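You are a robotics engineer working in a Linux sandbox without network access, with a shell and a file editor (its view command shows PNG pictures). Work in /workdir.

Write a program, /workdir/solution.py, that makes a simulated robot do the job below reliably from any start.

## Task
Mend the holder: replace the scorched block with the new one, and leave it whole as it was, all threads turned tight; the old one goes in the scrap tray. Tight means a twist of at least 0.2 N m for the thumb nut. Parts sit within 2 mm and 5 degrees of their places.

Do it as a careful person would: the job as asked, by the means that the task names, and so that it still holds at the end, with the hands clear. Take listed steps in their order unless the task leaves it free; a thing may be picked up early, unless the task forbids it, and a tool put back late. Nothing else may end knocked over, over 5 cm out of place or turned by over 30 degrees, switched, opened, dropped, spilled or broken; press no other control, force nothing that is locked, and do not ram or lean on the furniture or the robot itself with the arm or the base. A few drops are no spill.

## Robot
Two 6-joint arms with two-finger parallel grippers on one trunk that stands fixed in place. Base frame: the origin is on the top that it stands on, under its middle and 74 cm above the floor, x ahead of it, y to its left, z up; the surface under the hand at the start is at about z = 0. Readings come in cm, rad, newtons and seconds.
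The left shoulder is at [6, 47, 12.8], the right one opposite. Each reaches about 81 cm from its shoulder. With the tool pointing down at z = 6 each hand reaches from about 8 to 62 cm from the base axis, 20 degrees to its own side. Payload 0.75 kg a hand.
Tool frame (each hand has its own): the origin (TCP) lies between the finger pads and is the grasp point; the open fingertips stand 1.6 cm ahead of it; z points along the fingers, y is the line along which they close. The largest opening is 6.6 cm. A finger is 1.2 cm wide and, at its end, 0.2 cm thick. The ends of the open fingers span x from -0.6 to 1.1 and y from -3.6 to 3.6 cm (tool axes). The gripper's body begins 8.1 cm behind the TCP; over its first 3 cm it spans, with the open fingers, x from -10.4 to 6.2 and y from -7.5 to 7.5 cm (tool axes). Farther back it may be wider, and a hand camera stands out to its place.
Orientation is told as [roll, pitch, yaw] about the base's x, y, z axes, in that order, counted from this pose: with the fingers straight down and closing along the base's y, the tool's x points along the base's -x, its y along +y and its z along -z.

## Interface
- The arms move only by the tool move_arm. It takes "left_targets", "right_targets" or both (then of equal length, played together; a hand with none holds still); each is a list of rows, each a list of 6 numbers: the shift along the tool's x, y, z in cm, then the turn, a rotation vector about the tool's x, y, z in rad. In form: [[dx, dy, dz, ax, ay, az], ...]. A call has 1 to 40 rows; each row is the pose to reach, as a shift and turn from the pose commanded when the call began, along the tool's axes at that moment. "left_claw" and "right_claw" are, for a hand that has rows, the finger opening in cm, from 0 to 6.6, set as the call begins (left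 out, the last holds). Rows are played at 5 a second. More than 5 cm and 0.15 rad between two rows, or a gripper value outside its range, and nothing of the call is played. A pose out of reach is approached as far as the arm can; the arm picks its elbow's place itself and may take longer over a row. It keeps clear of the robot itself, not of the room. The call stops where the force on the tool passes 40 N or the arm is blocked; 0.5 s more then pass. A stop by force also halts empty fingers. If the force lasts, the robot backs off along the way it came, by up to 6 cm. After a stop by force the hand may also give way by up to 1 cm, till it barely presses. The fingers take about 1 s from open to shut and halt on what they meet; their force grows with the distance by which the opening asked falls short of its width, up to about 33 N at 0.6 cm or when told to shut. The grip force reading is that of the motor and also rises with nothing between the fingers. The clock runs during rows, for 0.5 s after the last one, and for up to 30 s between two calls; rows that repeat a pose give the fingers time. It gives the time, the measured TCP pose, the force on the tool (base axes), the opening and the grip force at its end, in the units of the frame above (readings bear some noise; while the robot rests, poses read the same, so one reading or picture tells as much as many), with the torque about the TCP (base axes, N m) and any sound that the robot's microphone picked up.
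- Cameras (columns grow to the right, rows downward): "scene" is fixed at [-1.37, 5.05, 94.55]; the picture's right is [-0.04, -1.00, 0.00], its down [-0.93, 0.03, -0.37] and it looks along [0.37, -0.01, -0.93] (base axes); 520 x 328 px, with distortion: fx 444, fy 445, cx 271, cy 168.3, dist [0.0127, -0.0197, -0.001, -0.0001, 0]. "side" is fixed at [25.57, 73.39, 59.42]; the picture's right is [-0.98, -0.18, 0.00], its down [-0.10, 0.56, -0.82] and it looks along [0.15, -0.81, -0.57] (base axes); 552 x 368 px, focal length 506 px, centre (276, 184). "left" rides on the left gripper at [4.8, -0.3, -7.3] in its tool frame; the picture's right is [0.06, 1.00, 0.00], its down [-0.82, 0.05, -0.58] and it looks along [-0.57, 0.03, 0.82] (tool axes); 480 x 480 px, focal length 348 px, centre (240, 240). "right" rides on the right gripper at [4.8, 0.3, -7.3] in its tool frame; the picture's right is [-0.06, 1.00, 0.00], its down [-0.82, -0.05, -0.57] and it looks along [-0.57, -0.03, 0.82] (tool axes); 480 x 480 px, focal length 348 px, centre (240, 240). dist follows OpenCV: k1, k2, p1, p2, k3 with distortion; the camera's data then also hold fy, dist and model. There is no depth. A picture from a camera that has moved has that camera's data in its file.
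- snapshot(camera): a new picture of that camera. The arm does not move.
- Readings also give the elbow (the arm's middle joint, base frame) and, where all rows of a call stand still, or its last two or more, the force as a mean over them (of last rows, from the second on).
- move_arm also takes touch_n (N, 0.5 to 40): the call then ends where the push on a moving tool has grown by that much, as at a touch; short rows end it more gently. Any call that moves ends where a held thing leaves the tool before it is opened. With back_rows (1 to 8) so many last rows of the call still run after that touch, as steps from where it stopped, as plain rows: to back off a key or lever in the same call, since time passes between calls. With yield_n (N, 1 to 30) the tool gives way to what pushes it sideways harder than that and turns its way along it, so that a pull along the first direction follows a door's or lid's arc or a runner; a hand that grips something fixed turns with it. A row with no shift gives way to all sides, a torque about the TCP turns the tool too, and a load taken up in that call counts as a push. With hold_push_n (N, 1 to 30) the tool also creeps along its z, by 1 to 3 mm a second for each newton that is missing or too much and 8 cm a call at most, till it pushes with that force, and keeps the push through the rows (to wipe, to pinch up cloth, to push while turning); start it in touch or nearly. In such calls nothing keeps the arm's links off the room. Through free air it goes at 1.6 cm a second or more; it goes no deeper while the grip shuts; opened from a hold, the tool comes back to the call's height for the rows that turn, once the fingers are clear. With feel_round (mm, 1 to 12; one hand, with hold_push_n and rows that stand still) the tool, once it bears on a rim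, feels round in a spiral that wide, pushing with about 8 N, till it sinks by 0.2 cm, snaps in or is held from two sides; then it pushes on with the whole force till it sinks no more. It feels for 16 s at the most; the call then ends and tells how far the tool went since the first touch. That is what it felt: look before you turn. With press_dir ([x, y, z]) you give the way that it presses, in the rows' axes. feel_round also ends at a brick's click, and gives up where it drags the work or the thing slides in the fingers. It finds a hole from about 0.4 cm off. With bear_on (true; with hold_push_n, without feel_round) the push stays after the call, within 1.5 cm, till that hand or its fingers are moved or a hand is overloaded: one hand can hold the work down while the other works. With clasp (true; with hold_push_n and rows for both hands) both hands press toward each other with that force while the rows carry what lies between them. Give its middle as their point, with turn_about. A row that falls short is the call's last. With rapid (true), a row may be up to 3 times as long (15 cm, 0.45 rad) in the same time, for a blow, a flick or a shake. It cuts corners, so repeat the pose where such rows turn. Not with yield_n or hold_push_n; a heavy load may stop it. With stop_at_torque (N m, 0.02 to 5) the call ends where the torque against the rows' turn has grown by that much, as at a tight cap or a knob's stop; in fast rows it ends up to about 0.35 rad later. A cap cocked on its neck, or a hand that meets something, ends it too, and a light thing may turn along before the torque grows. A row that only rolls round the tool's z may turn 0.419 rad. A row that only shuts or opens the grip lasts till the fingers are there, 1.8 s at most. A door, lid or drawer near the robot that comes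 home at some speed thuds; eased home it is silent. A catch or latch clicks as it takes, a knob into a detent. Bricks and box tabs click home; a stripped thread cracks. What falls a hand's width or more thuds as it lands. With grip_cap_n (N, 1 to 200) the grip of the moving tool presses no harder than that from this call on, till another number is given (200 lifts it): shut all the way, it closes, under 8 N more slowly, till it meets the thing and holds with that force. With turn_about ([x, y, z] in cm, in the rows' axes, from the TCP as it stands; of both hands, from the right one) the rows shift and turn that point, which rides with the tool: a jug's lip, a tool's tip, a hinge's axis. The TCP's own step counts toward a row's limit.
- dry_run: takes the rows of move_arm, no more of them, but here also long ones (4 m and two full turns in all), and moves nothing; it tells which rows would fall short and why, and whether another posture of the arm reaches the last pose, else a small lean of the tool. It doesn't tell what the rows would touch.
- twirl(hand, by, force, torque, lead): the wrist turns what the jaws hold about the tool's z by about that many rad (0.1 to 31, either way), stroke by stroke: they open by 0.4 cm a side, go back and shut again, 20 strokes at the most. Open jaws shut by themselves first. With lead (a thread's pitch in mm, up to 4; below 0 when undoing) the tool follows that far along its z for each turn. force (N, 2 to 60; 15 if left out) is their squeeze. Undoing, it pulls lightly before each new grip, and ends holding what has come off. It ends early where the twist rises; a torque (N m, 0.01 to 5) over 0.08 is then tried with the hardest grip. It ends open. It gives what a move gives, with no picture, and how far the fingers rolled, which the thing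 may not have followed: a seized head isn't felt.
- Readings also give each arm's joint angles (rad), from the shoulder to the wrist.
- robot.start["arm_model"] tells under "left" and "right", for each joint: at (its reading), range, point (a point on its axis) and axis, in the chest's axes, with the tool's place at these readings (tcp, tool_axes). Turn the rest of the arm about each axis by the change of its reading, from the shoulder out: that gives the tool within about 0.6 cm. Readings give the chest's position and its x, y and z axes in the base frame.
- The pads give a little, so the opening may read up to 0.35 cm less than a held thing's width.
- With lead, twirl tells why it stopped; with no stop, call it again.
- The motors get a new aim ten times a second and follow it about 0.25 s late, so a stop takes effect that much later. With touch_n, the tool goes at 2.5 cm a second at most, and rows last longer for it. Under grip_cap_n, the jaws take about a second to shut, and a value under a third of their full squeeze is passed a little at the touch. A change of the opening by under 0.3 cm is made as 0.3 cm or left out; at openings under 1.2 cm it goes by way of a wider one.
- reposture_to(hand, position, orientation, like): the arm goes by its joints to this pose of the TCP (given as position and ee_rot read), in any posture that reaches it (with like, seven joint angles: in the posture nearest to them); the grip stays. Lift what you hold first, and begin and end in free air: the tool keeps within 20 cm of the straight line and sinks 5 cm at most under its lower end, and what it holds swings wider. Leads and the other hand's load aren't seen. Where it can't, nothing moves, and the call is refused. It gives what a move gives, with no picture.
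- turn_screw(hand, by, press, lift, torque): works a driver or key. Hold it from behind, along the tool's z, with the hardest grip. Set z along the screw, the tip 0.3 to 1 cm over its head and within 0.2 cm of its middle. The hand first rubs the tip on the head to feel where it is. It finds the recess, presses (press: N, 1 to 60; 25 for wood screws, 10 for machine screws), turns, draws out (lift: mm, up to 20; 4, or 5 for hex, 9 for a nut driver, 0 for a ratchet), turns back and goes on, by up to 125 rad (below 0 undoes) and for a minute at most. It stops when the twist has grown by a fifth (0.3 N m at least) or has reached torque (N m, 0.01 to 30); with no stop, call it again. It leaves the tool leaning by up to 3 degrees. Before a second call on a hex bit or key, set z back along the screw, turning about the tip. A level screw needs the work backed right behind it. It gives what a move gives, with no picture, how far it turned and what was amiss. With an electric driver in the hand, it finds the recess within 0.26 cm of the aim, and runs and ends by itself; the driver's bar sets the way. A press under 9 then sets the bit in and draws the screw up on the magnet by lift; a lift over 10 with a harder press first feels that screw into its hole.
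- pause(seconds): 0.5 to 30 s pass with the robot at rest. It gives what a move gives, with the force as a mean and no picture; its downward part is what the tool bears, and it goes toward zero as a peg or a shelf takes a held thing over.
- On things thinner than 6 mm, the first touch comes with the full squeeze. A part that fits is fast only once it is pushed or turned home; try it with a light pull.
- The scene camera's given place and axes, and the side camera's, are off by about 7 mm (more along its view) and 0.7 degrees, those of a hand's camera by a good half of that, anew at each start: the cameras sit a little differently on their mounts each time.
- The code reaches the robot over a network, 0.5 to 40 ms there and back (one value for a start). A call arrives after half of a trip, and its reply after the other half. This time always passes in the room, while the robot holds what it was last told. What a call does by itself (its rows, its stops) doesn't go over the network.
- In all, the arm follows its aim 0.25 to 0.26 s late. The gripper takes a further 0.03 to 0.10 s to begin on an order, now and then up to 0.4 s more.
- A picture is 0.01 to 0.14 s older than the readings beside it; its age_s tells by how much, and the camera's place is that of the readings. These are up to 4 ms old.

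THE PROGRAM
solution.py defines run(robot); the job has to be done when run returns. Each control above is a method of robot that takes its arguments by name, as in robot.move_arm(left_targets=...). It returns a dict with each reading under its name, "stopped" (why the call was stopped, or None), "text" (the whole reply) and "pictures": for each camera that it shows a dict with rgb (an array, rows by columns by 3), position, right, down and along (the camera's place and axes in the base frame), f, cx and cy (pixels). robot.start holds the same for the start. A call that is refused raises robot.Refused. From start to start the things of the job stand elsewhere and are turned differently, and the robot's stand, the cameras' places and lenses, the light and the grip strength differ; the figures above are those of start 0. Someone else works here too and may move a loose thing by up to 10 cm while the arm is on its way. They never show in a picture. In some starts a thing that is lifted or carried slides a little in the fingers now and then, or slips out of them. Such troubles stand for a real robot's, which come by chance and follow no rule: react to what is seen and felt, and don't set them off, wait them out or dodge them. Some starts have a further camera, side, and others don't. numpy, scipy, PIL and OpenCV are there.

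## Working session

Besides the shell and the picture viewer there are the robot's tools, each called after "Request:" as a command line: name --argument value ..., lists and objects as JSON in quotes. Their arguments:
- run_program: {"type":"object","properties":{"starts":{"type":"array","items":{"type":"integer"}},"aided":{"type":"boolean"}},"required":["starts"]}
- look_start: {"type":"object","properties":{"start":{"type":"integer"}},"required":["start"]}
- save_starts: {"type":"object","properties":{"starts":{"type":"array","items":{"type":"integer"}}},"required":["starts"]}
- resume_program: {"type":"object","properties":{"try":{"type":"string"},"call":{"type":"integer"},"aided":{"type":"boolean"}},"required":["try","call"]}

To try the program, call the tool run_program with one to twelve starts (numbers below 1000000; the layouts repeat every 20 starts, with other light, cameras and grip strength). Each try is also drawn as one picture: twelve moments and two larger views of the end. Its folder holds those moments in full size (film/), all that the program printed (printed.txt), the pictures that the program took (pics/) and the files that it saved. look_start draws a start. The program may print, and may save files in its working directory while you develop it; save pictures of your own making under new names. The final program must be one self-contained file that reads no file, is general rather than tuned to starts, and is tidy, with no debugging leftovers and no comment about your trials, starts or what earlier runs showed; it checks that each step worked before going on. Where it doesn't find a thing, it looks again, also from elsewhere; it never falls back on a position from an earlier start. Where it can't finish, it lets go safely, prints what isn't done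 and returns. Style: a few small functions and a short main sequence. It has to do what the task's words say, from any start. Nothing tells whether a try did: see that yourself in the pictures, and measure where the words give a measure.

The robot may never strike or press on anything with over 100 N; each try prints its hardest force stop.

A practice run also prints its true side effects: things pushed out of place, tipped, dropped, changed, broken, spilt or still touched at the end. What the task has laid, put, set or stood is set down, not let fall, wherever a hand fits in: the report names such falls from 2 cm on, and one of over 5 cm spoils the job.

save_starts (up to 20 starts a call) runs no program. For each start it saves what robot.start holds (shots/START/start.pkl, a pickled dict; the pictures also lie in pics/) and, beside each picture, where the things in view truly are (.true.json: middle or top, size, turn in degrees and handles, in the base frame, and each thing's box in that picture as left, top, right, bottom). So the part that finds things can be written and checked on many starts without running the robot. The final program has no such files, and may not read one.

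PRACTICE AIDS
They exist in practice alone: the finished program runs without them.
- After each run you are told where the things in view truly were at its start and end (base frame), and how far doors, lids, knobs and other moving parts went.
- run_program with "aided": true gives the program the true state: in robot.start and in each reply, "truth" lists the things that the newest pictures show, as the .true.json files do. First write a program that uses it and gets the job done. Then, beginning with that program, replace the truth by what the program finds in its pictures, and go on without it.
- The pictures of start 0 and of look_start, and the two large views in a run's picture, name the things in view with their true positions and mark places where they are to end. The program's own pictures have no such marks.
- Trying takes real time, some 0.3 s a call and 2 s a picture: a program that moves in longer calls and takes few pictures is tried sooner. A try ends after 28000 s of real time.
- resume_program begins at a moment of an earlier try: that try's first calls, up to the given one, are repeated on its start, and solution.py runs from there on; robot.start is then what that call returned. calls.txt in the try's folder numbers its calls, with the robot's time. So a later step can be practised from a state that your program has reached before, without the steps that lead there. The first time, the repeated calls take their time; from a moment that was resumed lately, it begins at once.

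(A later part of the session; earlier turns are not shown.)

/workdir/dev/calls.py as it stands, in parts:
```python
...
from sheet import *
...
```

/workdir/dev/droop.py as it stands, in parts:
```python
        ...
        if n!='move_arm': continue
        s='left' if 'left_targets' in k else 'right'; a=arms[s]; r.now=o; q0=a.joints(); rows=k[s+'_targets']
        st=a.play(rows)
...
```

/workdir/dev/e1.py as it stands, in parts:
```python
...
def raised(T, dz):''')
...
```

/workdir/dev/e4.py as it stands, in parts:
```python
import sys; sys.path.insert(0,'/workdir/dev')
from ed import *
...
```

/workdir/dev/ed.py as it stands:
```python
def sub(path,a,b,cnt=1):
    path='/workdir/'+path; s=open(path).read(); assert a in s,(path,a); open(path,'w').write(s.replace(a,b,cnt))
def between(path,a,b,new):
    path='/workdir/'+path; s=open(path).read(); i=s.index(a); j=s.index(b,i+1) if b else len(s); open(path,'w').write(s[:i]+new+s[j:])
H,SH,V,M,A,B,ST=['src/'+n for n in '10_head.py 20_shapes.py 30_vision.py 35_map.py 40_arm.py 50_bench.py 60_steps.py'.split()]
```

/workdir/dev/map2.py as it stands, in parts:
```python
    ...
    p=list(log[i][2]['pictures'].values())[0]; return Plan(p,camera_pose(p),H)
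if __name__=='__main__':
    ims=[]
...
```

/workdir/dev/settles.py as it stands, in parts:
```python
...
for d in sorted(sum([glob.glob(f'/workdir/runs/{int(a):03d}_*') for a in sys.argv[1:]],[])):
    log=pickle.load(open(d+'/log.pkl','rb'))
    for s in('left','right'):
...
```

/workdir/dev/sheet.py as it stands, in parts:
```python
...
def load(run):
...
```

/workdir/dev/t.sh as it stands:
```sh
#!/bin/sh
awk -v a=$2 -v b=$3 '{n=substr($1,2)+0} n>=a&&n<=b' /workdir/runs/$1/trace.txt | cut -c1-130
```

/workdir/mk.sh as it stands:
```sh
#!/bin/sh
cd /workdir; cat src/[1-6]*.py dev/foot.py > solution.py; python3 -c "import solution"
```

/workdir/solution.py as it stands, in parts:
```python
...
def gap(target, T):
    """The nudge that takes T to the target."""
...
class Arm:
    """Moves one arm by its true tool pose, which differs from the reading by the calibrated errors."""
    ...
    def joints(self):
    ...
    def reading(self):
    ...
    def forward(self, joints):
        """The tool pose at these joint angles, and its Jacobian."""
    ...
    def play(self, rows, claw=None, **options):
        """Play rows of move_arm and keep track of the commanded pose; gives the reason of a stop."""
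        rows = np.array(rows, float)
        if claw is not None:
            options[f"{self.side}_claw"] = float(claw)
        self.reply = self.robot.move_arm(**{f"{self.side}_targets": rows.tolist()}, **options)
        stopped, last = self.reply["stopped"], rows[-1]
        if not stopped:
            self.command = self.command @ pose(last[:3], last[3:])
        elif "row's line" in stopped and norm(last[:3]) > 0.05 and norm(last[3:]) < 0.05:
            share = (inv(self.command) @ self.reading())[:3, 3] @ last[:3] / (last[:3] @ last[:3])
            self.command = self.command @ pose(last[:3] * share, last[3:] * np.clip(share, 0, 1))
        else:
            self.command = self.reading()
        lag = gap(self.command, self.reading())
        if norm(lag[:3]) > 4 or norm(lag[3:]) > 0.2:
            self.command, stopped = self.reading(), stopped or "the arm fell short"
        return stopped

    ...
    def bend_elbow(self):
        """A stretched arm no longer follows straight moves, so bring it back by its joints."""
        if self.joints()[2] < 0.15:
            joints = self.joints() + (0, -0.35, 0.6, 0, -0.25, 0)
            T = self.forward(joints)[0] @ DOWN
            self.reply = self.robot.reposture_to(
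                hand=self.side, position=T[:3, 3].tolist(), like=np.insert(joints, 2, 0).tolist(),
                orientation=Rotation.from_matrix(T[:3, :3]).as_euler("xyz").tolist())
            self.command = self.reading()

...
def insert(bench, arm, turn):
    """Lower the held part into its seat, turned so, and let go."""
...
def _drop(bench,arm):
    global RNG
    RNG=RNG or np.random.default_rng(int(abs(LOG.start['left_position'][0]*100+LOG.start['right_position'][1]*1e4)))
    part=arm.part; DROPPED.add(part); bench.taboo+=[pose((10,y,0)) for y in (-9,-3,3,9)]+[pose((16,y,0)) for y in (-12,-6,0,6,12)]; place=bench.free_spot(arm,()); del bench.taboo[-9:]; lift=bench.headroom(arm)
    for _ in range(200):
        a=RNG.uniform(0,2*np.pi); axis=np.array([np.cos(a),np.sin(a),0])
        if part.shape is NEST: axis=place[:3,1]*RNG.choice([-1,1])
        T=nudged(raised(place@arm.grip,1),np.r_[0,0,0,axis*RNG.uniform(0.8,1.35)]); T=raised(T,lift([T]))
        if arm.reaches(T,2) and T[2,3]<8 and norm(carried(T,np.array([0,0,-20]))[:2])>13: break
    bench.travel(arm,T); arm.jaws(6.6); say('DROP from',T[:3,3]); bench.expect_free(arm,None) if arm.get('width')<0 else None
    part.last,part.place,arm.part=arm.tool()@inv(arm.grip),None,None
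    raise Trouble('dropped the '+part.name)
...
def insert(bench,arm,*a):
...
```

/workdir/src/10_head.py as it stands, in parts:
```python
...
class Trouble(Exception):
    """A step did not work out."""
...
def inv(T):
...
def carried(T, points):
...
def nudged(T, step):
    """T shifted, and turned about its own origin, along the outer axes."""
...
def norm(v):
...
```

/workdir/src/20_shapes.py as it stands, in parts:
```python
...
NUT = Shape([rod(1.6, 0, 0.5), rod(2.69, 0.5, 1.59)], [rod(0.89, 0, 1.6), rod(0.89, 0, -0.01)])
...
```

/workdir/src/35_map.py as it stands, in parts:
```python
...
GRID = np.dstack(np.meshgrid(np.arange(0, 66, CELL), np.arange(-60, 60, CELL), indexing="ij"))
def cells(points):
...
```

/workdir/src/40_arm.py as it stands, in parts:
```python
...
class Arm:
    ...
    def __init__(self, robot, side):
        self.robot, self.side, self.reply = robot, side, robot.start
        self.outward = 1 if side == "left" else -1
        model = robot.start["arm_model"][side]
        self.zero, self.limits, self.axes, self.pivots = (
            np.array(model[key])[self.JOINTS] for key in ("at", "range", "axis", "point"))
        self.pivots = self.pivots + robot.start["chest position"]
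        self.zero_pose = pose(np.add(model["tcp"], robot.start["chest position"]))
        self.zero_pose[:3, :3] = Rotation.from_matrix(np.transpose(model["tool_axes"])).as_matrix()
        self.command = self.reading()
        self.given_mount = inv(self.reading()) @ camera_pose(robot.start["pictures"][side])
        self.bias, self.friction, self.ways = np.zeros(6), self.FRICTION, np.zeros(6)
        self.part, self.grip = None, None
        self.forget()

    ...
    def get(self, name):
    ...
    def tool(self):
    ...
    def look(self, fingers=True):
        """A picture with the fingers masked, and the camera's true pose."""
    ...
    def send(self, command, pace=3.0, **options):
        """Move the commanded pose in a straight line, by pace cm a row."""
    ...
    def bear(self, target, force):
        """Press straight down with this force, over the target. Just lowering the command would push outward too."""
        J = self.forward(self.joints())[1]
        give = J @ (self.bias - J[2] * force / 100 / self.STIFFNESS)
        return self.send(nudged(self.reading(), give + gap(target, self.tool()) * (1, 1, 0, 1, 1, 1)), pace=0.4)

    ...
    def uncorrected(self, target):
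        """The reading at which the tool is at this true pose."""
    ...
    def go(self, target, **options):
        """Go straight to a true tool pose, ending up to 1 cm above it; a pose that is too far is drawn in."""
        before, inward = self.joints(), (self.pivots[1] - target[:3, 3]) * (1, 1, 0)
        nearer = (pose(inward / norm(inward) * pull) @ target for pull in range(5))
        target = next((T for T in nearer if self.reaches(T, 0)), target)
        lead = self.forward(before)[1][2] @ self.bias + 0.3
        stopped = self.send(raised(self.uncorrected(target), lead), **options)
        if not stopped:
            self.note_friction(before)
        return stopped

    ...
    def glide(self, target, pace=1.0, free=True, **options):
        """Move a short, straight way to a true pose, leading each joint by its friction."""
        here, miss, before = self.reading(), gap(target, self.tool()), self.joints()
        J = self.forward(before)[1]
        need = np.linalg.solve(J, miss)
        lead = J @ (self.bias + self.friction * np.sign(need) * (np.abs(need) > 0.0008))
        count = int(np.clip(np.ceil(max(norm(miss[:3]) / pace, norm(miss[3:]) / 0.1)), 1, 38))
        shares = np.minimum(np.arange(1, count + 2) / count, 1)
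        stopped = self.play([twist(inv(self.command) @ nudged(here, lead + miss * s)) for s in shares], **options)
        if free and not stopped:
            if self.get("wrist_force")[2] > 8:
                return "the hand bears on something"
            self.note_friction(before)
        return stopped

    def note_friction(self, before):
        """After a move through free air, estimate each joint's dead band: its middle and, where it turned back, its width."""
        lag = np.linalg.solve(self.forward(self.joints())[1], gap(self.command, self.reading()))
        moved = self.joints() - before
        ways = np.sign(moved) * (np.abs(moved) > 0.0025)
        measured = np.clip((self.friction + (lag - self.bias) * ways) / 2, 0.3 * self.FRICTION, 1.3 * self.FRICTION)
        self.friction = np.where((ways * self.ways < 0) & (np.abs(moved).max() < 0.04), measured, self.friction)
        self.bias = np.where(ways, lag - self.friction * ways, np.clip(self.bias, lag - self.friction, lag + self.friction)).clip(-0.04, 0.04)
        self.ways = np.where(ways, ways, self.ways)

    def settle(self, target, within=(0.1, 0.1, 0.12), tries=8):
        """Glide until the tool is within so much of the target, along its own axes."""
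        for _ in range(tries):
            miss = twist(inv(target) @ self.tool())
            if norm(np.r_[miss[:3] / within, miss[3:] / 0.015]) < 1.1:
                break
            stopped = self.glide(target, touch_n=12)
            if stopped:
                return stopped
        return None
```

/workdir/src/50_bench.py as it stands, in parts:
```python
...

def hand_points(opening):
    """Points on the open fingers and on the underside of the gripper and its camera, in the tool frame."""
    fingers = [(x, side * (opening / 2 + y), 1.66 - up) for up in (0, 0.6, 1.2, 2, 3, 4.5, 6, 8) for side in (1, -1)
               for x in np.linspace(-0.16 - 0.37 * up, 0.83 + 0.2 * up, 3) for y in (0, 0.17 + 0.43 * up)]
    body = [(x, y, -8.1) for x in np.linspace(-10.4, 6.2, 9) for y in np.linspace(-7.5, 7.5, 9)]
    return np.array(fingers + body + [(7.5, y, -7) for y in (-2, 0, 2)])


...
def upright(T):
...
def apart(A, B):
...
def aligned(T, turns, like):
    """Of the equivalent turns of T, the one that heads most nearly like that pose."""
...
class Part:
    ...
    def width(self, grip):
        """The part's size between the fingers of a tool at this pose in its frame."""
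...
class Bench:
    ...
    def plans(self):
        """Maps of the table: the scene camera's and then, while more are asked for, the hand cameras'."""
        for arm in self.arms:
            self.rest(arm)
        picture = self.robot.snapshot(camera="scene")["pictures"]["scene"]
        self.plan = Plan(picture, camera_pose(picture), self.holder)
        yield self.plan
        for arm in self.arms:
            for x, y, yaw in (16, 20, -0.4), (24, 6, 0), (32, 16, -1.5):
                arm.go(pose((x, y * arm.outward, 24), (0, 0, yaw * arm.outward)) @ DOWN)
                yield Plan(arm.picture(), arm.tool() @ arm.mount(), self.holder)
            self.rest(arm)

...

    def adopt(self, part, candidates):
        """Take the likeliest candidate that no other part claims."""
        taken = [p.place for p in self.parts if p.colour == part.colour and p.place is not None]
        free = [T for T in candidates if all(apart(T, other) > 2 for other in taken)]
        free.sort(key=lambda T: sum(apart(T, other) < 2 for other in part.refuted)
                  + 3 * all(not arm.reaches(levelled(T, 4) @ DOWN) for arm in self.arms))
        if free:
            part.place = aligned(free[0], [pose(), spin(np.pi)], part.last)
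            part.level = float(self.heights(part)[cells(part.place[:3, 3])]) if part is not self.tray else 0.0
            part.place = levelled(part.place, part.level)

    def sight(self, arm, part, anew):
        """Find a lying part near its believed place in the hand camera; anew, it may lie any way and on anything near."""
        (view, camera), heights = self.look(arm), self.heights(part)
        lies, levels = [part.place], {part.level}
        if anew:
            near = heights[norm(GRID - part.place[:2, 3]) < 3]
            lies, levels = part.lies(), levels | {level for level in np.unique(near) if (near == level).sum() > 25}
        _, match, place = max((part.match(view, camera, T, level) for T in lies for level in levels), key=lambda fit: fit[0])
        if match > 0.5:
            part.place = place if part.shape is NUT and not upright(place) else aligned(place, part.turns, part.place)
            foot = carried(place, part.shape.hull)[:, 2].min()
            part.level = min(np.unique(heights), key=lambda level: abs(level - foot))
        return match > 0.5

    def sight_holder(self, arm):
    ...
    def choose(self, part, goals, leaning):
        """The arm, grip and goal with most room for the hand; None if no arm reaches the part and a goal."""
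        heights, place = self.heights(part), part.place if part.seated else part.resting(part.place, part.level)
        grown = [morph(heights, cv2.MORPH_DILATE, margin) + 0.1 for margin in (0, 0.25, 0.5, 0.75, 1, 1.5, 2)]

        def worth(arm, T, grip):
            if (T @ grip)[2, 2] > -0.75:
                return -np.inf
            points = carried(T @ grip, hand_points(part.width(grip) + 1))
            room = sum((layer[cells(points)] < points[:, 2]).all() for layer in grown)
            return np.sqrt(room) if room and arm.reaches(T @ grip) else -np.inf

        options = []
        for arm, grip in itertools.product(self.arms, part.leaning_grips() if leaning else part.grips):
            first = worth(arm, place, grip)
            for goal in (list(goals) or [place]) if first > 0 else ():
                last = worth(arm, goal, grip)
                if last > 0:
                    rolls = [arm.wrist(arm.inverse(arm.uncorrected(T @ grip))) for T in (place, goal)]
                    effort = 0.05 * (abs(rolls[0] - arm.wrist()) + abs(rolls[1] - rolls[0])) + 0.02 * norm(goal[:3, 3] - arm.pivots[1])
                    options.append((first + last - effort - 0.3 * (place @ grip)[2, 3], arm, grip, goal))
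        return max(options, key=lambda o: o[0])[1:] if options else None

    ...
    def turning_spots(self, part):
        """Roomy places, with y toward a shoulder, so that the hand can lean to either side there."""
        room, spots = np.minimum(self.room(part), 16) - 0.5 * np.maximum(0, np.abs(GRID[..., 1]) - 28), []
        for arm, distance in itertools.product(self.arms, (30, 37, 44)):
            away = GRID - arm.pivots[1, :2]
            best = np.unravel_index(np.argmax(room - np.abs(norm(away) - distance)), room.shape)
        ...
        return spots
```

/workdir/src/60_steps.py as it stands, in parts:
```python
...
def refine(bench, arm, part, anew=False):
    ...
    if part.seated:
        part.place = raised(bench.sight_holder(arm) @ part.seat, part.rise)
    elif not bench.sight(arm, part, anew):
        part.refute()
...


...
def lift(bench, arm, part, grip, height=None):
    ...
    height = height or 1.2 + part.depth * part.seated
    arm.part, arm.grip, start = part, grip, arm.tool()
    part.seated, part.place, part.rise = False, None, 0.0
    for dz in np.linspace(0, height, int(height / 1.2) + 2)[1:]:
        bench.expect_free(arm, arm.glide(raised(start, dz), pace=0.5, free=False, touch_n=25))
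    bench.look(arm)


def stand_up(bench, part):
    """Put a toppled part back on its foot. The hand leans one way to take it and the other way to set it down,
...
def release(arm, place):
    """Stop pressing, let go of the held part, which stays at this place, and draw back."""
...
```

```bash
cd /workdir && cat > dev/lag.py <<'EOF'
import sys,glob,pickle; sys.path.insert(0,'/workdir')
from solution import *
np.set_printoptions(precision=1,suppress=True,linewidth=200)
def replay(d):
    log=pickle.load(open(d+'/log.pkl','rb'))
    class R:
        start=log[0][2]
        def move_arm(s,**k): return s.o
    r=R(); arms={s:Arm(r,s) for s in ('left','right')}; stops={s:0 for s in arms}
    for i,(n,k,o) in enumerate(log):
        if n=='reposture_to': a=arms[k['hand']]; a.reply=o; a.command=a.reading(); stops[k['hand']]+=1
        if n!='move_arm': continue
        s='left' if 'left_targets' in k else 'right'; a=arms[s]; r.o=o; st=a.play(k[s+'_targets']); stops[s]+=bool(st)
        J=a.forward(a.joints())[1]; g=gap(a.command,a.reading())
        yield i,s,stops[s],np.linalg.solve(J,g)*1000,g,st,k,o
if __name__=='__main__':
    L=[];M=[]
    for d in glob.glob('/workdir/runs/020_start*'):
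        for i,s,n,lag,g,st,k,o in replay(d):
            if o[s+'_position'][2]>8 and not st: (M if n else L).append(lag)
    for X in L,M: print(len(X)); print(np.percentile(X,[1,10,50,90,99],axis=0))
    for i,s,n,lag,g,st,k,o in replay('/workdir/runs/023_start40'):
        if s=='left' and (266<=i<=269 or 308<=i<=312 or 348<=i<=353): print(i,lag,g[:3],np.degrees(g[3:]),(st or '')[:260])
EOF
python dev/lag.py
```

```text
359
[[ -8.6 -26.6 -25.1 -24.1 -16.4 -19.6]
 [ -4.8 -16.3 -16.3 -16.2  -7.2 -12.5]
 [  0.3   1.3  -2.6   3.4   0.1  -2.5]
 [ 12.7   9.9  11.5  10.1   8.   15.7]
 [ 30.9  17.1  27.1  18.3  10.9  36.8]]
588
[[-28.9 -35.3 -76.6 -35.2 -39.5 -83.3]
 [-18.  -18.3 -35.5 -21.1 -22.1 -26.4]
 [ -0.9   4.   -8.3   0.7  -0.7  -8. ]
 [ 21.1  22.2  16.6  13.3  18.5  16.7]
 [ 53.7  78.9  31.7  23.6  34.4  52.7]]
266 [-29.2  -0.7 -61.6 134.5  33.1 -57. ] [-0.9  0.1  0.2] [1.1 4.9 5.8] 
267 [-26.   -6.2 -63.6 169.3  30.7 -67.8] [-1.3  0.4  0. ] [1.3 6.  6.9] stopped in row 11 (left hand): the force on the tool changed by as much as was asked; the commanded pose now lies on the row's line, as far along as the tool got
268 [-15.4  -5.6 -44.2 148.   24.3 -55. ] [-1.   0.8 -0.2] [1.5 4.9 6. ] 
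269 [-15.7  -4.7 -48.3 151.1  27.7 -55.1] [-1.   0.8 -0.2] [1.4 4.9 6.3] 
308 [-46.5  -0.2   2.2  90.7  23.6   5.3] [ 0.2  0.8 -0.2] [0.2 4.7 5.6] 
309 [-45.   -8.1   2.  114.   41.9  11. ] [-0.2  1.   0.1] [0.5 5.8 6.7] stopped in row 7 (left hand): the force on the tool changed by as much as was asked; the commanded pose now lies on the row's line, as far along as the tool got
310 [-39.5  -2.3   0.8 106.5  32.1  11.6] [-0.3  0.9 -0.2] [0.3 5.4 6.2] 
311 [-38.8  -3.8   0.4 107.2  33.9  15.4] [-0.3  0.9 -0.1] [0.2 5.4 6.5] 
312 [-38.7 -24.6  -6.5 101.1  37.9  12.4] [-0.2  0.7  0.9] [-1.1  4.8  5.9] 
348 [-53.8 -29.5  14.8 -27.6 103.5  72.5] [-2.6  1.7 -0. ] [1.3 5.2 7.2] 
349 [-61.6 -42.1 114.9  69.9 -25.6  39.3] [ 0.7  2.6 -1.3] [-0.   4.8  5.8] 
351 [-73.6 -61.4 157.1  69.  -42.2  36. ] [ 1.1  3.3 -1.5] [0.3 5.  6. ] 
353 [-67.  -53.7 163.3  71.9 -42.1  43.4] [ 0.6  3.3 -2.1] [0.8 5.6 6.3] 
```

```bash
cd /workdir && cat > dev/e5.py <<'EOF'
import sys; sys.path.insert(0,'/workdir/dev')
from ed import *
sub(A,'self.bias, self.friction, self.ways = np.zeros(6), self.FRICTION, np.zeros(6)\n        self.part, self.grip = None, None','self.friction, self.ways, self.part, self.grip = self.FRICTION, np.zeros(6), None, None')
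sub(A,'give = J @ (self.bias - J[2] * force / 100 / self.STIFFNESS)','give = J @ (-J[2] * force / 100 / self.STIFFNESS)')
sub(A,'''        lead = self.forward(before)[1][2] @ self.bias + 0.3
        stopped = self.send(raised(self.uncorrected(target), lead), **options)''','''        stopped = self.send(raised(self.uncorrected(target), 0.3), **options)''')
sub(A,'J @ (self.bias + self.friction * np.sign(need) * (np.abs(need) > 0.0008))','J @ (self.friction * np.sign(need) * (np.abs(need) > 0.0008))')
between(A,'    def note_friction','    def settle','''    def anchor(self, before):
        """After a move through free air, the command is ahead of the reading by friction alone. A joint that
        turned back tells how much that is."""
        J, moved = self.forward(self.joints())[1], self.joints() - before
        lag, ways = np.linalg.solve(J, gap(self.command, self.reading())), np.sign(moved) * (np.abs(moved) > 0.0025)
        measured = np.clip((self.friction + lag * ways) / 2, 0.3 * self.FRICTION, 1.3 * self.FRICTION)
        self.friction = np.where((ways * self.ways < 0) & (np.abs(moved).max() < 0.04), measured, self.friction)
        self.command = nudged(self.reading(), J @ np.where(ways, self.friction * ways, np.clip(lag, -self.friction, self.friction)))
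        self.ways = np.where(ways, ways, self.ways)

''')
sub(A,'self.note_friction(','self.anchor(',2)
sub(A,'if self.get("wrist_force")[2] > 8:','if norm(self.get("wrist_force") / (14, 14, 8)) > 1:')
# adopt / sight
sub(B,'if all(apart(T, other) > 2 for other in taken)]','if all(apart(T, other) > 2 + 0.4 * other[2, 3] for other in taken)]')
sub(B,'''        if match > 0.5:
            part.place = place if part.shape is NUT and not upright(place) else aligned(place, part.turns, part.place)
            foot = carried(place, part.shape.hull)[:, 2].min()
            part.level = min(np.unique(heights), key=lambda level: abs(level - foot))
        return match > 0.5
''','''        if match < 0.5 or any(apart(place, other) < 1.5 for other in self.twins(part)):
            return False
        part.place = place if part.shape is NUT and not upright(place) else aligned(place, part.turns, part.place)
        foot = carried(place, part.shape.hull)[:, 2].min()
        part.level = min(np.unique(heights), key=lambda level: abs(level - foot))
        return True
''')
sub(B,'''    def adopt(self, part, candidates):
        """Take the likeliest candidate that no other part claims."""
        taken = [p.place for p in self.parts if p.colour == part.colour and p.place is not None]
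''','''    def twins(self, part):
        """The places of the other parts that look like this one."""
        return [p.place for p in self.parts if p is not part and p.colour == part.colour and p.place is not None]

    def adopt(self, part, candidates):
        """Take the likeliest candidate that no other part claims."""
''')
sub(B,'for other in taken)]','for other in self.twins(part))]')
sub(ST,'elif not bench.sight(arm, part, anew):','elif not (bench.sight(arm, part, anew) or not anew and bench.sight(arm, part, True)):')
sub(ST,'''free=False, touch_n=25))
    bench.look(arm)''','''free=False, touch_n=25))
    if (arm.tool() - start)[2, 3] < 0.3 * height:
        release(arm, start @ inv(grip))
        raise Trouble(f"the {part.name} is stuck")
    bench.look(arm)''')
# thin fingers as a last resort
sub(B,'''def hand_points(opening):
    """Points on the open fingers and on''','''def hand_points(opening, thickness=1.0):
    """Points on the open fingers and on''')
sub(B,'for y in (0, 0.17 + 0.43 * up)]','for y in (0, (0.17 + 0.43 * up) * thickness)]')
sub(B,'''            points = carried(T @ grip, hand_points(part.width(grip) + 1))
            room = sum((layer[cells(points)] < points[:, 2]).all() for layer in grown)
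''','''            points, thin = (carried(T @ grip, hand_points(part.width(grip) + 1, thickness)) for thickness in (1, 0.3))
            room = sum((layer[cells(points)] < points[:, 2]).all() for layer in grown) or 0.2 * (grown[0][cells(thin)] < thin[:, 2]).all()
''')
sub(B,'''options.append((first + last - effort - 0.3 * (place @ grip)[2, 3], arm''','''options.append((first + last - effort - 0.3 * (place @ grip)[2, 3], arm''')
sub(B,'''- 0.5 * np.maximum(0, np.abs(GRID[..., 1]) - 28), []''','''- 0.5 * np.maximum(0, np.abs(GRID[..., 1]) - 28) - np.maximum(0, 18 - GRID[..., 0]), []''')
sub(B,'''            for x, y, yaw in (16, 20, -0.4)''','''            for x, y, yaw in (17, 40, 0), (16, 20, -0.4)''')
EOF
python dev/e5.py && ./mk.sh && grep -n "bias" src/*.py; cat dev/settles.py | head -30
```

```text
import sys,glob,pickle,numpy as np,itertools
for d in sorted(sum([glob.glob(f'/workdir/runs/{int(a):03d}_*') for a in sys.argv[1:]],[])):
    log=pickle.load(open(d+'/log.pkl','rb'))
    for s in('left','right'):
        runs=[len(list(g)) for key,g in itertools.groupby(log,key=lambda e:e[1].get('touch_n')==12 and s+'_targets' in e[1]) if key]
        if runs: print(d[-7:],s[0],'n',len(runs),'mean %.1f'%np.mean(runs),'>=8:',sum(r>=8 for r in runs),end=' | ')
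    print()
```

```bash
cd /workdir && python - <<'EOF'
import sys; sys.path.insert(0,'/workdir/dev')
from ed import *
sub(ST,'''    arm.part, arm.grip, start = part, grip, arm.tool()
    part.seated, part.place, part.rise = False, None, 0.0
''','''    arm.part, arm.grip, start, seated = part, grip, arm.tool(), part.seated
    part.seated, part.place = False, None
''')
sub(ST,'''        release(arm, start @ inv(grip))
''','''        part.seated = seated
        release(arm, start @ inv(grip))
''')
EOF
./mk.sh; python dev/settles.py 20 | awk '{for(i=1;i<=NF;i++){if($i=="n"){n+=$(i+1);m+=$(i+1)*$(i+3);e+=$(i+5)}}} END{print n,m/n,e}'
```

```text
458 2.90961 18
```

Request:
run_program --starts '[60,61,62,63,64,65,66,67,68,69,70,71]'

```text
start 60: the program ran to its end; ended at 972 s after 657 calls; force stops 0; side effects: none; picture: runs/024_start60/film.png
truly, at the start (base frame, cm): block middle [38.4, 3.7, 1.7], turned -133.0 degrees; connector nest middle [29.5, 10.0, 4.2], turned -90.0 degrees; thumb nut middle [29.5, 16.4, 4.6], turned -90.0 degrees; thumb nut middle [29.5, 3.6, 4.6], turned -90.0 degrees; scorched block middle [29.5, 10.0, 3.1], turned -90.0 degrees; scrap tray top [32.6, -14.4, 0.4], turned -105.0 degrees; scrap tray middle [32.6, -14.4, 1.4], turned -105.0 degrees; test holder leaflet middle [63.0, 9.6, 13.3], turned -101.0 degrees
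truly, at the end (base frame, cm): block middle [29.5, 10.0, 3.1], turned -90.0 degrees; connector nest middle [29.5, 10.0, 4.2], turned -90.0 degrees; thumb nut middle [29.5, 16.4, 4.6], turned -72.0 degrees; thumb nut middle [29.5, 3.6, 4.6], turned 2.0 degrees; scorched block middle [33.0, -14.2, 2.1], turned -105.0 degrees; scrap tray top [32.6, -14.4, 0.4], turned -105.0 degrees; parts bin middle [37.0, -47.0, 5.0], turned -92.0 degrees; parts bin middle [37.0, 66.0, 5.0], turned -88.0 degrees; scrap tray middle [32.6, -14.4, 1.4], turned -105.0 degrees
[356] Trouble: the thumb nut is stuck
[378] Trouble: the thumb nut is stuck
[401] Trouble: the thumb nut is stuck
The holder is mended.

start 61: the program ran to its end; ended at 768 s after 509 calls; force stops 0; side effects: none; picture: runs/024_start61/film.png
truly, at the start (base frame, cm): block middle [31.6, 12.4, 1.7], turned -45.0 degrees; connector nest middle [24.5, 5.0, 4.2], turned -90.0 degrees; thumb nut middle [24.5, 11.4, 4.6], turned -90.0 degrees; thumb nut middle [24.5, -1.4, 4.6], turned -90.0 degrees; scorched block middle [24.5, 5.0, 3.1], turned -90.0 degrees; scrap tray top [32.9, -17.2, 0.4], turned -105.0 degrees; scrap tray middle [32.9, -17.2, 1.4], turned -105.0 degrees; test holder leaflet middle [56.0, -1.1, 13.3], turned -89.0 degrees
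truly, at the end (base frame, cm): block middle [24.5, 5.0, 3.1], turned -90.0 degrees; connector nest middle [24.5, 5.0, 4.2], turned -90.0 degrees; thumb nut middle [24.5, 11.4, 4.6], turned -174.0 degrees; thumb nut middle [24.5, -1.4, 4.6], turned 168.0 degrees; scorched block middle [32.8, -18.2, 2.1], turned -105.0 degrees; scrap tray top [32.9, -17.2, 0.4], turned -105.0 degrees; parts bin middle [32.0, -52.0, 5.0], turned -92.0 degrees; parts bin middle [32.0, 61.0, 5.0], turned -88.0 degrees; scrap tray middle [32.9, -17.2, 1.4], turned -105.0 degrees; harness clip middle [58.9, -49.6, 1.2], turned -20.0 degrees; parts bin middle [61.0, -52.0, 5.0], turned -88.0 degrees; harness clip middle [61.1, -54.8, 1.2], turned 10.0 degrees
[107] Trouble: the thumb nut slipped out of the fingers
The holder is mended.

start 62: the program ran to its end; ended at 780 s after 513 calls; force stops 0; side effects: th nut on the floor; picture: runs/024_start62/film.png
truly, at the start (base frame, cm): block middle [37.4, 5.9, 1.7], turned 168.0 degrees; connector nest middle [29.5, 5.0, 4.2], turned -90.0 degrees; thumb nut middle [29.5, 11.4, 4.6], turned -90.0 degrees; thumb nut middle [29.5, -1.4, 4.6], turned -90.0 degrees; scorched block middle [29.5, 5.0, 3.1], turned -90.0 degrees; scrap tray top [29.6, -13.3, 0.4], turned 176.0 degrees; scrap tray middle [29.6, -13.3, 1.4], turned 176.0 degrees; test holder leaflet middle [59.4, -1.1, 13.3], turned -104.0 degrees; parts bin middle [37.0, -52.0, 5.0], turned -92.0 degrees
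truly, at the end (base frame, cm): block middle [29.5, 5.0, 3.1], turned 90.0 degrees; connector nest middle [29.5, 5.1, 4.2], turned -90.0 degrees; thumb nut middle [29.5, 11.4, 4.6], turned 39.0 degrees; thumb nut middle [175.2, 142.5, -72.6], turned 35.0 degrees; scorched block middle [29.8, -13.7, 2.1], turned -94.0 degrees; scrap tray top [29.6, -13.3, 0.4], turned 176.0 degrees; parts bin middle [37.0, -52.0, 5.0], turned -92.0 degrees; parts bin middle [37.0, 61.0, 5.0], turned -88.0 degrees; scrap tray middle [29.6, -13.3, 1.4], turned 176.0 degrees; harness clip middle [63.9, -49.6, 1.2], turned -20.0 degrees
[313] Trouble: the thumb nut is stuck
[338] Trouble: the thumb nut slipped out of the fingers
[356] Trouble: the thumb nut is not where it was
[376] Trouble: the thumb nut is not in sight
[395] Trouble: the thumb nut is not in sight
[414] Trouble: the thumb nut is not in sight
[433] Trouble: the thumb nut is not in sight
Not done: screw the thumb nuts on tight; check the result

start 63: the program ran to its end; ended at 849 s after 559 calls; force stops 0; side effects: none; picture: runs/024_start63/film.png
truly, at the start (base frame, cm): block middle [39.1, 8.4, 1.7], turned -36.0 degrees; connector nest middle [29.5, 15.0, 4.2], turned -90.0 degrees; thumb nut middle [29.5, 21.4, 4.6], turned -90.0 degrees; thumb nut middle [29.5, 8.6, 4.6], turned -90.0 degrees; scorched block middle [29.5, 15.0, 3.1], turned -90.0 degrees; scrap tray top [25.3, -6.9, 0.4], turned -70.0 degrees; scrap tray middle [25.3, -6.9, 1.4], turned -70.0 degrees; test holder leaflet middle [59.1, 2.6, 13.3], turned -79.0 degrees; parts bin middle [37.0, -42.0, 5.0], turned -92.0 degrees
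truly, at the end (base frame, cm): block middle [29.5, 15.0, 3.1], turned -90.0 degrees; connector nest middle [29.5, 15.0, 4.2], turned -90.0 degrees; thumb nut middle [29.5, 21.4, 4.6], turned 20.0 degrees; thumb nut middle [29.5, 8.6, 4.6], turned 43.0 degrees; scorched block middle [25.4, -7.2, 2.1], turned -70.0 degrees; scrap tray top [25.3, -6.9, 0.4], turned -70.0 degrees; parts bin middle [37.0, -42.0, 5.0], turned -92.0 degrees
[253] Trouble: the new block is stuck
[324] Trouble: the nest is stuck
[343] Trouble: the nest is stuck
The holder is mended.

start 64: the program ran to its end; ended at 758 s after 491 calls; force stops 0; side effects: none; picture: runs/024_start64/film.png
truly, at the start (base frame, cm): block middle [40.7, 40.9, 1.7], turned 11.0 degrees; connector nest middle [29.5, 15.0, 4.2], turned -90.0 degrees; thumb nut middle [29.5, 21.4, 4.6], turned -90.0 degrees; thumb nut middle [29.5, 8.6, 4.6], turned -90.0 degrees; scorched block middle [29.5, 15.0, 3.1], turned -90.0 degrees; scrap tray top [34.7, -7.8, 0.4], turned -96.0 degrees; scrap tray middle [34.7, -7.8, 1.4], turned -96.0 degrees; test holder leaflet middle [59.8, 19.1, 13.3], turned -107.0 degrees; parts bin middle [37.0, 71.0, 5.0], turned -88.0 degrees
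truly, at the end (base frame, cm): block middle [29.5, 15.0, 3.1], turned -90.0 degrees; connector nest middle [29.5, 14.9, 4.2], turned -90.0 degrees; thumb nut middle [29.5, 21.4, 4.6], turned 42.0 degrees; thumb nut middle [29.5, 8.6, 4.6], turned -5.0 degrees; scorched block middle [35.0, -7.4, 2.1], turned -95.0 degrees; scrap tray top [34.7, -7.8, 0.4], turned -96.0 degrees; parts bin middle [37.0, -42.0, 5.0], turned -92.0 degrees; parts bin middle [37.0, 71.0, 5.0], turned -88.0 degrees
The holder is mended.

start 65: the program ran to its end; ended at 763 s after 503 calls; force stops 0; side effects: none; picture: runs/024_start65/film.png
truly, at the start (base frame, cm): block middle [36.8, 6.9, 1.7], turned 121.0 degrees; connector nest middle [24.5, 5.0, 4.2], turned -90.0 degrees; thumb nut middle [24.5, 11.4, 4.6], turned -90.0 degrees; thumb nut middle [24.5, -1.4, 4.6], turned -90.0 degrees; scorched block middle [24.5, 5.0, 3.1], turned -90.0 degrees; scrap tray top [33.8, -12.2, 0.4], turned -82.0 degrees; scrap tray middle [33.8, -12.2, 1.4], turned -82.0 degrees; test holder leaflet middle [58.0, 6.8, 13.3], turned -77.0 degrees
truly, at the end (base frame, cm): block middle [24.5, 5.0, 3.1], turned 90.0 degrees; connector nest middle [24.5, 5.0, 4.2], turned -90.0 degrees; thumb nut middle [24.5, 11.4, 4.6], turned 33.0 degrees; thumb nut middle [24.5, -1.4, 4.6], turned 171.0 degrees; scorched block middle [34.1, -13.8, 2.1], turned -82.0 degrees; scrap tray top [33.8, -12.2, 0.4], turned -82.0 degrees; parts bin middle [32.0, -52.0, 5.0], turned -92.0 degrees; parts bin middle [32.0, 61.0, 5.0], turned -88.0 degrees; harness clip middle [58.9, -49.6, 1.2], turned -20.0 degrees; scrap tray middle [33.8, -12.2, 1.4], turned -82.0 degrees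; parts bin middle [61.0, -52.0, 5.0], turned -88.0 degrees; harness clip middle [61.1, -54.8, 1.2], turned 10.0 degrees
The holder is mended.

start 66: the program ran to its end; ended at 917 s after 576 calls; force stops 0; side effects: none; picture: runs/024_start66/film.png
truly, at the start (base frame, cm): block middle [26.2, 17.0, 1.7], turned 169.0 degrees; connector nest middle [29.5, 5.0, 4.2], turned -90.0 degrees; thumb nut middle [29.5, 11.4, 4.6], turned -90.0 degrees; thumb nut middle [29.5, -1.4, 4.6], turned -90.0 degrees; scorched block middle [29.5, 5.0, 3.1], turned -90.0 degrees; scrap tray top [42.1, 6.0, 0.4], turned -106.0 degrees; scrap tray middle [42.1, 6.0, 1.4], turned -106.0 degrees; test holder leaflet middle [62.0, 0.1, 13.3], turned -93.0 degrees; parts bin middle [37.0, 61.0, 5.0], turned -88.0 degrees
truly, at the end (base frame, cm): block middle [29.5, 5.0, 3.1], turned 90.0 degrees; connector nest middle [29.5, 4.9, 4.2], turned -90.0 degrees; thumb nut middle [29.5, 11.4, 4.6], turned 37.0 degrees; thumb nut middle [29.5, -1.4, 4.6], turned 178.0 degrees; scorched block middle [42.1, 6.0, 2.1], turned -106.0 degrees; scrap tray top [42.1, 6.0, 0.4], turned -106.0 degrees; parts bin middle [37.0, -52.0, 5.0], turned -92.0 degrees; parts bin middle [37.0, 61.0, 5.0], turned -88.0 degrees
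[251] Trouble: the new block is not where it was
The holder is mended.

start 67: the program ran to its end; ended at 785 s after 511 calls; force stops 0; side effects: none; picture: runs/024_start67/film.png
truly, at the start (base frame, cm): block middle [35.9, -10.7, 1.7], turned 126.0 degrees; connector nest middle [29.5, 0.0, 4.2], turned -90.0 degrees; thumb nut middle [29.5, 6.4, 4.6], turned -90.0 degrees; thumb nut middle [29.5, -6.4, 4.6], turned -90.0 degrees; scorched block middle [29.5, 0.0, 3.1], turned -90.0 degrees; scrap tray top [15.7, -13.1, 0.4], turned 40.0 degrees; scrap tray middle [15.7, -13.1, 1.4], turned 40.0 degrees; test holder leaflet middle [58.8, 1.8, 13.3], turned -105.0 degrees
truly, at the end (base frame, cm): block middle [29.5, 0.0, 3.1], turned 90.0 degrees; connector nest middle [29.5, 0.0, 4.2], turned -90.0 degrees; thumb nut middle [29.5, 6.4, 4.6], turned 38.0 degrees; thumb nut middle [29.5, -6.4, 4.6], turned 176.0 degrees; scorched block middle [15.6, -12.5, 2.1], turned -50.0 degrees; scrap tray top [15.7, -13.1, 0.4], turned 40.0 degrees; parts bin middle [37.0, 56.0, 5.0], turned -88.0 degrees; parts bin middle [37.0, -57.0, 5.0], turned -92.0 degrees; scrap tray middle [15.7, -13.1, 1.4], turned 40.0 degrees
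[248] Trouble: the new block is stuck
The holder is mended.

start 68: the program ran to its end; ended at 840 s after 551 calls; force stops 0; side effects: none; picture: runs/024_start68/film.png
truly, at the start (base frame, cm): block middle [41.9, 16.9, 1.7], turned 93.0 degrees; connector nest middle [29.5, 10.0, 4.2], turned -90.0 degrees; thumb nut middle [29.5, 16.4, 4.6], turned -90.0 degrees; thumb nut middle [29.5, 3.6, 4.6], turned -90.0 degrees; scorched block middle [29.5, 10.0, 3.1], turned -90.0 degrees; scrap tray top [36.6, -11.1, 0.4], turned -85.0 degrees; scrap tray middle [36.6, -11.1, 1.4], turned -85.0 degrees; test holder leaflet middle [56.8, 17.0, 13.3], turned -88.0 degrees
truly, at the end (base frame, cm): block middle [29.5, 10.0, 3.1], turned 90.0 degrees; connector nest middle [29.5, 10.1, 4.2], turned -90.0 degrees; thumb nut middle [29.5, 16.4, 4.6], turned 38.0 degrees; thumb nut middle [29.5, 3.6, 4.6], turned 39.0 degrees; scorched block middle [37.0, -10.9, 2.1], turned -85.0 degrees; scrap tray top [36.6, -11.1, 0.4], turned -85.0 degrees; parts bin middle [37.0, -47.0, 5.0], turned -92.0 degrees; parts bin middle [37.0, 66.0, 5.0], turned -88.0 degrees; scrap tray middle [36.6, -11.1, 1.4], turned -85.0 degrees
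[267] Trouble: the new block is not where it was
The holder is mended.

start 69: the program ran to its end; ended at 836 s after 546 calls; force stops 0; side effects: none; picture: runs/024_start69/film.png
truly, at the start (base frame, cm): block middle [24.0, 18.3, 1.7], turned 81.0 degrees; connector nest middle [29.5, 10.0, 4.2], turned -90.0 degrees; thumb nut middle [29.5, 16.4, 4.6], turned -90.0 degrees; thumb nut middle [29.5, 3.6, 4.6], turned -90.0 degrees; scorched block middle [29.5, 10.0, 3.1], turned -90.0 degrees; scrap tray top [24.4, -16.3, 0.4], turned -123.0 degrees; scrap tray middle [24.4, -16.3, 1.4], turned -123.0 degrees; test holder leaflet middle [59.3, 15.1, 13.3], turned -78.0 degrees
truly, at the end (base frame, cm): block middle [29.5, 10.0, 3.1], turned 90.0 degrees; connector nest middle [29.5, 10.0, 4.2], turned -90.0 degrees; thumb nut middle [29.5, 16.4, 4.6], turned 28.0 degrees; thumb nut middle [29.5, 3.6, 4.6], turned 44.0 degrees; scorched block middle [23.9, -17.2, 2.1], turned -124.0 degrees; scrap tray top [24.4, -16.3, 0.4], turned -123.0 degrees; parts bin middle [37.0, -47.0, 5.0], turned -92.0 degrees; scrap tray middle [24.4, -16.3, 1.4], turned -123.0 degrees
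[245] Trouble: the scorched block is not where it was
The holder is mended.

start 70: the program ran to its end; ended at 968 s after 655 calls; force stops 0; side effects: none; picture: runs/024_start70/film.png
truly, at the start (base frame, cm): block middle [22.3, 12.2, 1.7], turned -73.0 degrees; connector nest middle [24.5, 0.0, 4.2], turned -90.0 degrees; thumb nut middle [24.5, 6.4, 4.6], turned -90.0 degrees; thumb nut middle [24.5, -6.4, 4.6], turned -90.0 degrees; scorched block middle [24.5, 0.0, 3.1], turned -90.0 degrees; scrap tray top [21.8, -26.9, 0.4], turned -77.0 degrees; test holder leaflet middle [55.9, 11.0, 13.3], turned -94.0 degrees; scrap tray middle [21.8, -26.9, 1.4], turned -77.0 degrees
truly, at the end (base frame, cm): block middle [24.5, 0.0, 3.1], turned -90.0 degrees; connector nest middle [24.5, 0.0, 4.2], turned -90.0 degrees; thumb nut middle [24.5, 6.4, 4.6], turned -60.0 degrees; thumb nut middle [24.5, -6.4, 4.6], turned 51.0 degrees; scorched block middle [22.1, -26.7, 2.1], turned -78.0 degrees; scrap tray top [21.8, -26.9, 0.4], turned -77.0 degrees; parts bin middle [32.0, 56.0, 5.0], turned -88.0 degrees; parts bin middle [32.0, -57.0, 5.0], turned -92.0 degrees; scrap tray middle [21.8, -26.9, 1.4], turned -77.0 degrees; harness clip middle [58.9, -54.6, 1.2], turned -20.0 degrees; parts bin middle [61.0, -57.0, 5.0], turned -88.0 degrees
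[293] Trouble: the nest is stuck
[315] Trouble: the nest is stuck
[373] Trouble: the thumb nut is stuck
[393] Trouble: the thumb nut is stuck
[413] Trouble: the thumb nut is stuck
[434] Trouble: the thumb nut is stuck
The holder is mended.

start 71: the program ran to its end; ended at 763 s after 485 calls; force stops 0; side effects: none; picture: runs/024_start71/film.png
truly, at the start (base frame, cm): block middle [48.5, 21.0, 1.7], turned 173.0 degrees; connector nest middle [29.5, 0.0, 4.2], turned -90.0 degrees; thumb nut middle [29.5, 6.4, 4.6], turned -90.0 degrees; thumb nut middle [29.5, -6.4, 4.6], turned -90.0 degrees; scorched block middle [29.5, 0.0, 3.1], turned -90.0 degrees; scrap tray top [23.6, -22.8, 0.4], turned -125.0 degrees; scrap tray middle [23.6, -22.8, 1.4], turned -125.0 degrees; test holder leaflet middle [55.5, -9.0, 13.3], turned -84.0 degrees
truly, at the end (base frame, cm): block middle [29.5, 0.0, 3.1], turned 90.0 degrees; connector nest middle [29.5, -0.1, 4.2], turned -90.0 degrees; thumb nut middle [29.5, 6.4, 4.6], turned -22.0 degrees; thumb nut middle [29.5, -6.4, 4.6], turned 131.0 degrees; scorched block middle [22.8, -23.7, 2.1], turned -125.0 degrees; scrap tray top [23.6, -22.8, 0.4], turned -125.0 degrees; parts bin middle [37.0, 56.0, 5.0], turned -88.0 degrees; parts bin middle [37.0, -57.0, 5.0], turned -92.0 degrees; scrap tray middle [23.6, -22.8, 1.4], turned -125.0 degrees
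[165] Trouble: the thumb nut is stuck
The holder is mended.
```

```bash
cd /workdir && python dev/calls.py 24:60 349 354 | cut -c1-170; python dev/calls.py 24:70 287 291 | cut -c1-170; python dev/calls.py 24:62 330 339 | cut -c1-200; dev/t.sh 024_start62 330 357; python dev/settles.py 24 | awk '{for(i=1;i<=NF;i++){if($i=="n"){n+=$(i+1);m+=$(i+1)*$(i+3);e+=$(i+5)}}} END{print n,m/n,e}'
```

```text
349 l 2 [ 0.51 -0.08 -0.27  0.01  0.    0.01] {'touch_n': 12} P [20.06, 4.27, 2.35] j6 1.991 F [-1.5, 3.1, -0.4] Tz -0.01 w 3.94 
350 l 2 [-0.19  0.01  0.21  0.   -0.   -0.  ] {'touch_n': 12} P [20.1, 4.16, 2.32] j6 1.991 F [-1.2, 1.5, 0.8] Tz 0.0 w 3.94 
351 l 1 [0. 0. 0. 0. 0. 0.] {'grip_cap_n': 34, 'claw': 0.0} P [20.12, 4.0, 2.3] j6 1.99 F [-0.1, -1.0, 4.3] Tz 0.04 w 2.58 
352 l 3 [ 0.18 -0.39 -0.91  0.01  0.01 -0.01] {'touch_n': 25} P [20.09, 4.06, 2.37] j6 1.988 F [-0.4, 1.2, -1.7] Tz 0.02 w 2.58 
353 l 4 [ 0.01  0.01 -0.6  -0.    0.   -0.  ] {'touch_n': 25} P [20.05, 4.25, 2.5] j6 1.988 F [0.6, 0.9, -1.7] Tz 0.04 w 2.58 
354 l 2 [-0.2   0.37  1.25 -0.02 -0.01  0.  ]  P [20.01, 4.16, 2.52] j6 1.988 F [-0.4, 0.7, 0.4] Tz -0.01 w 2.58 
287 r 3 [ 0.15 -0.01  1.9  -0.   -0.   -0.  ] {'touch_n': 12} P [13.04, -7.06, 3.14] j6 1.445 F [-0.4, 0.9, 1.3] Tz -0.01 w 6.58 
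288 r 1 [0. 0. 0. 0. 0. 0.] {'grip_cap_n': 34, 'claw': 0.0} P [13.06, -7.1, 3.1] j6 1.445 F [0.2, 1.2, 7.3] Tz -0.09 w 5.12 
289 r 3 [-0.16  0.35 -1.03 -0.01 -0.   -0.  ] {'touch_n': 25} P [13.07, -7.24, 3.15] j6 1.442 F [0.3, -0.5, -1.8] Tz 0.02 w 5.12 
290 r 4 [-0.04  0.02 -0.59  0.   -0.    0.  ] {'touch_n': 25} P [13.07, -7.5, 3.43] j6 1.442 F [0.1, 0.4, -3.3] Tz 0.06 w 5.12 
291 r 2 [ 0.09 -0.62  1.08  0.02  0.   -0.  ]  P [13.19, -7.5, 3.43] j6 1.436 F [-0.9, 1.5, -0.6] Tz -0.03 w 5.12 
330 r 2 [ 0.05  0.24 -0.35 -0.01  0.    0.  ] {'touch_n': 12} P [19.43, -2.11, 1.95] j6 1.517 F [-0.3, -1.1, -0.1] Tz 0.02 w 3.89 
331 r 2 [-0.17  0.2  -0.24 -0.01  0.   -0.  ] {'touch_n': 12} P [19.38, -2.11, 1.96] j6 1.515 F [0.2, -0.7, -1.2] Tz -0.04 w 3.89 
332 r 2 [ 0.16  0.22 -0.22 -0.01 -0.   -0.01] {'touch_n': 12} P [19.5, -1.96, 2.14] j6 1.515 F [-0.3, -1.7, -1.8] Tz -0.05 w 3.89 
333 r 1 [0. 0. 0. 0. 0. 0.] {'grip_cap_n': 34, 'claw': 0.0} P [19.44, -1.9, 2.2] j6 1.506 F [-0.8, -0.4, -0.1] Tz 0.0 w 2.57 
334 r 3 [ 0.15  0.06 -0.65  0.    0.   -0.01] {'touch_n': 25} P [19.38, -2.02, 2.34] j6 1.506 F [-0.6, 0.3, -0.8] Tz 0.01 w 2.57 
335 r 4 [ 0.04  0.02 -0.59 -0.    0.   -0.  ] {'touch_n': 25} P [19.38, -1.98, 2.86] j6 1.506 F [0.1, 0.0, -2.7] Tz 0.0 w 2.57 
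336 snap right
337 r 1 [ 0.12 -0.22 -0.43  0.02  0.   -0.  ]  P [19.25, -2.15, 3.28] j6 1.501 F [0.4, -0.8, -1.4] Tz -0.02 w 2.57 
338 r 4 [-8.79  3.72 -6.64 -0.01  0.01 -0.  ]  P [28.87, -0.92, 10.7] j6 1.337 F [-0.6, -0.1, -0.2] Tz -0.01 w 0.0 row 4 (right hand): the held thing left the tool;
339 r 4 [ 0.    0.    0.    0.    0.   -1.34]  P [28.84, -0.97, 10.67] j6 0.012 F [-1.2, -0.5, -0.2] Tz -0.02 w 0.0 
[336] held 0.83 [-0.09  0.01  1.96] [ 1.  -0.5]
[338] STOP row 4 (right hand): the held thing left the tool
[338] TROUBLE the thumb nut slipped out of the fingers
[338] > let_go
[338] > screw_on thumb nut
[338] > survey thumb nut
[339] SOUND heard: thud, thud, thud
[340] SOUND heard: thud
[354] > start_thread thumb nut
[354] > pick thumb nut
[354] > scout thumb nut
[356]  sight thumb nut 0.03 0.00 tilt 0 | 0.00 0.00 tilt 87 | [55.81 -9.61 16.03] cpu 3
[356] TROUBLE the thumb nut is not where it was
[356] > let_go
[356] > screw_on thumb nut
[356] > survey thumb nut
478 3.16423 25
```

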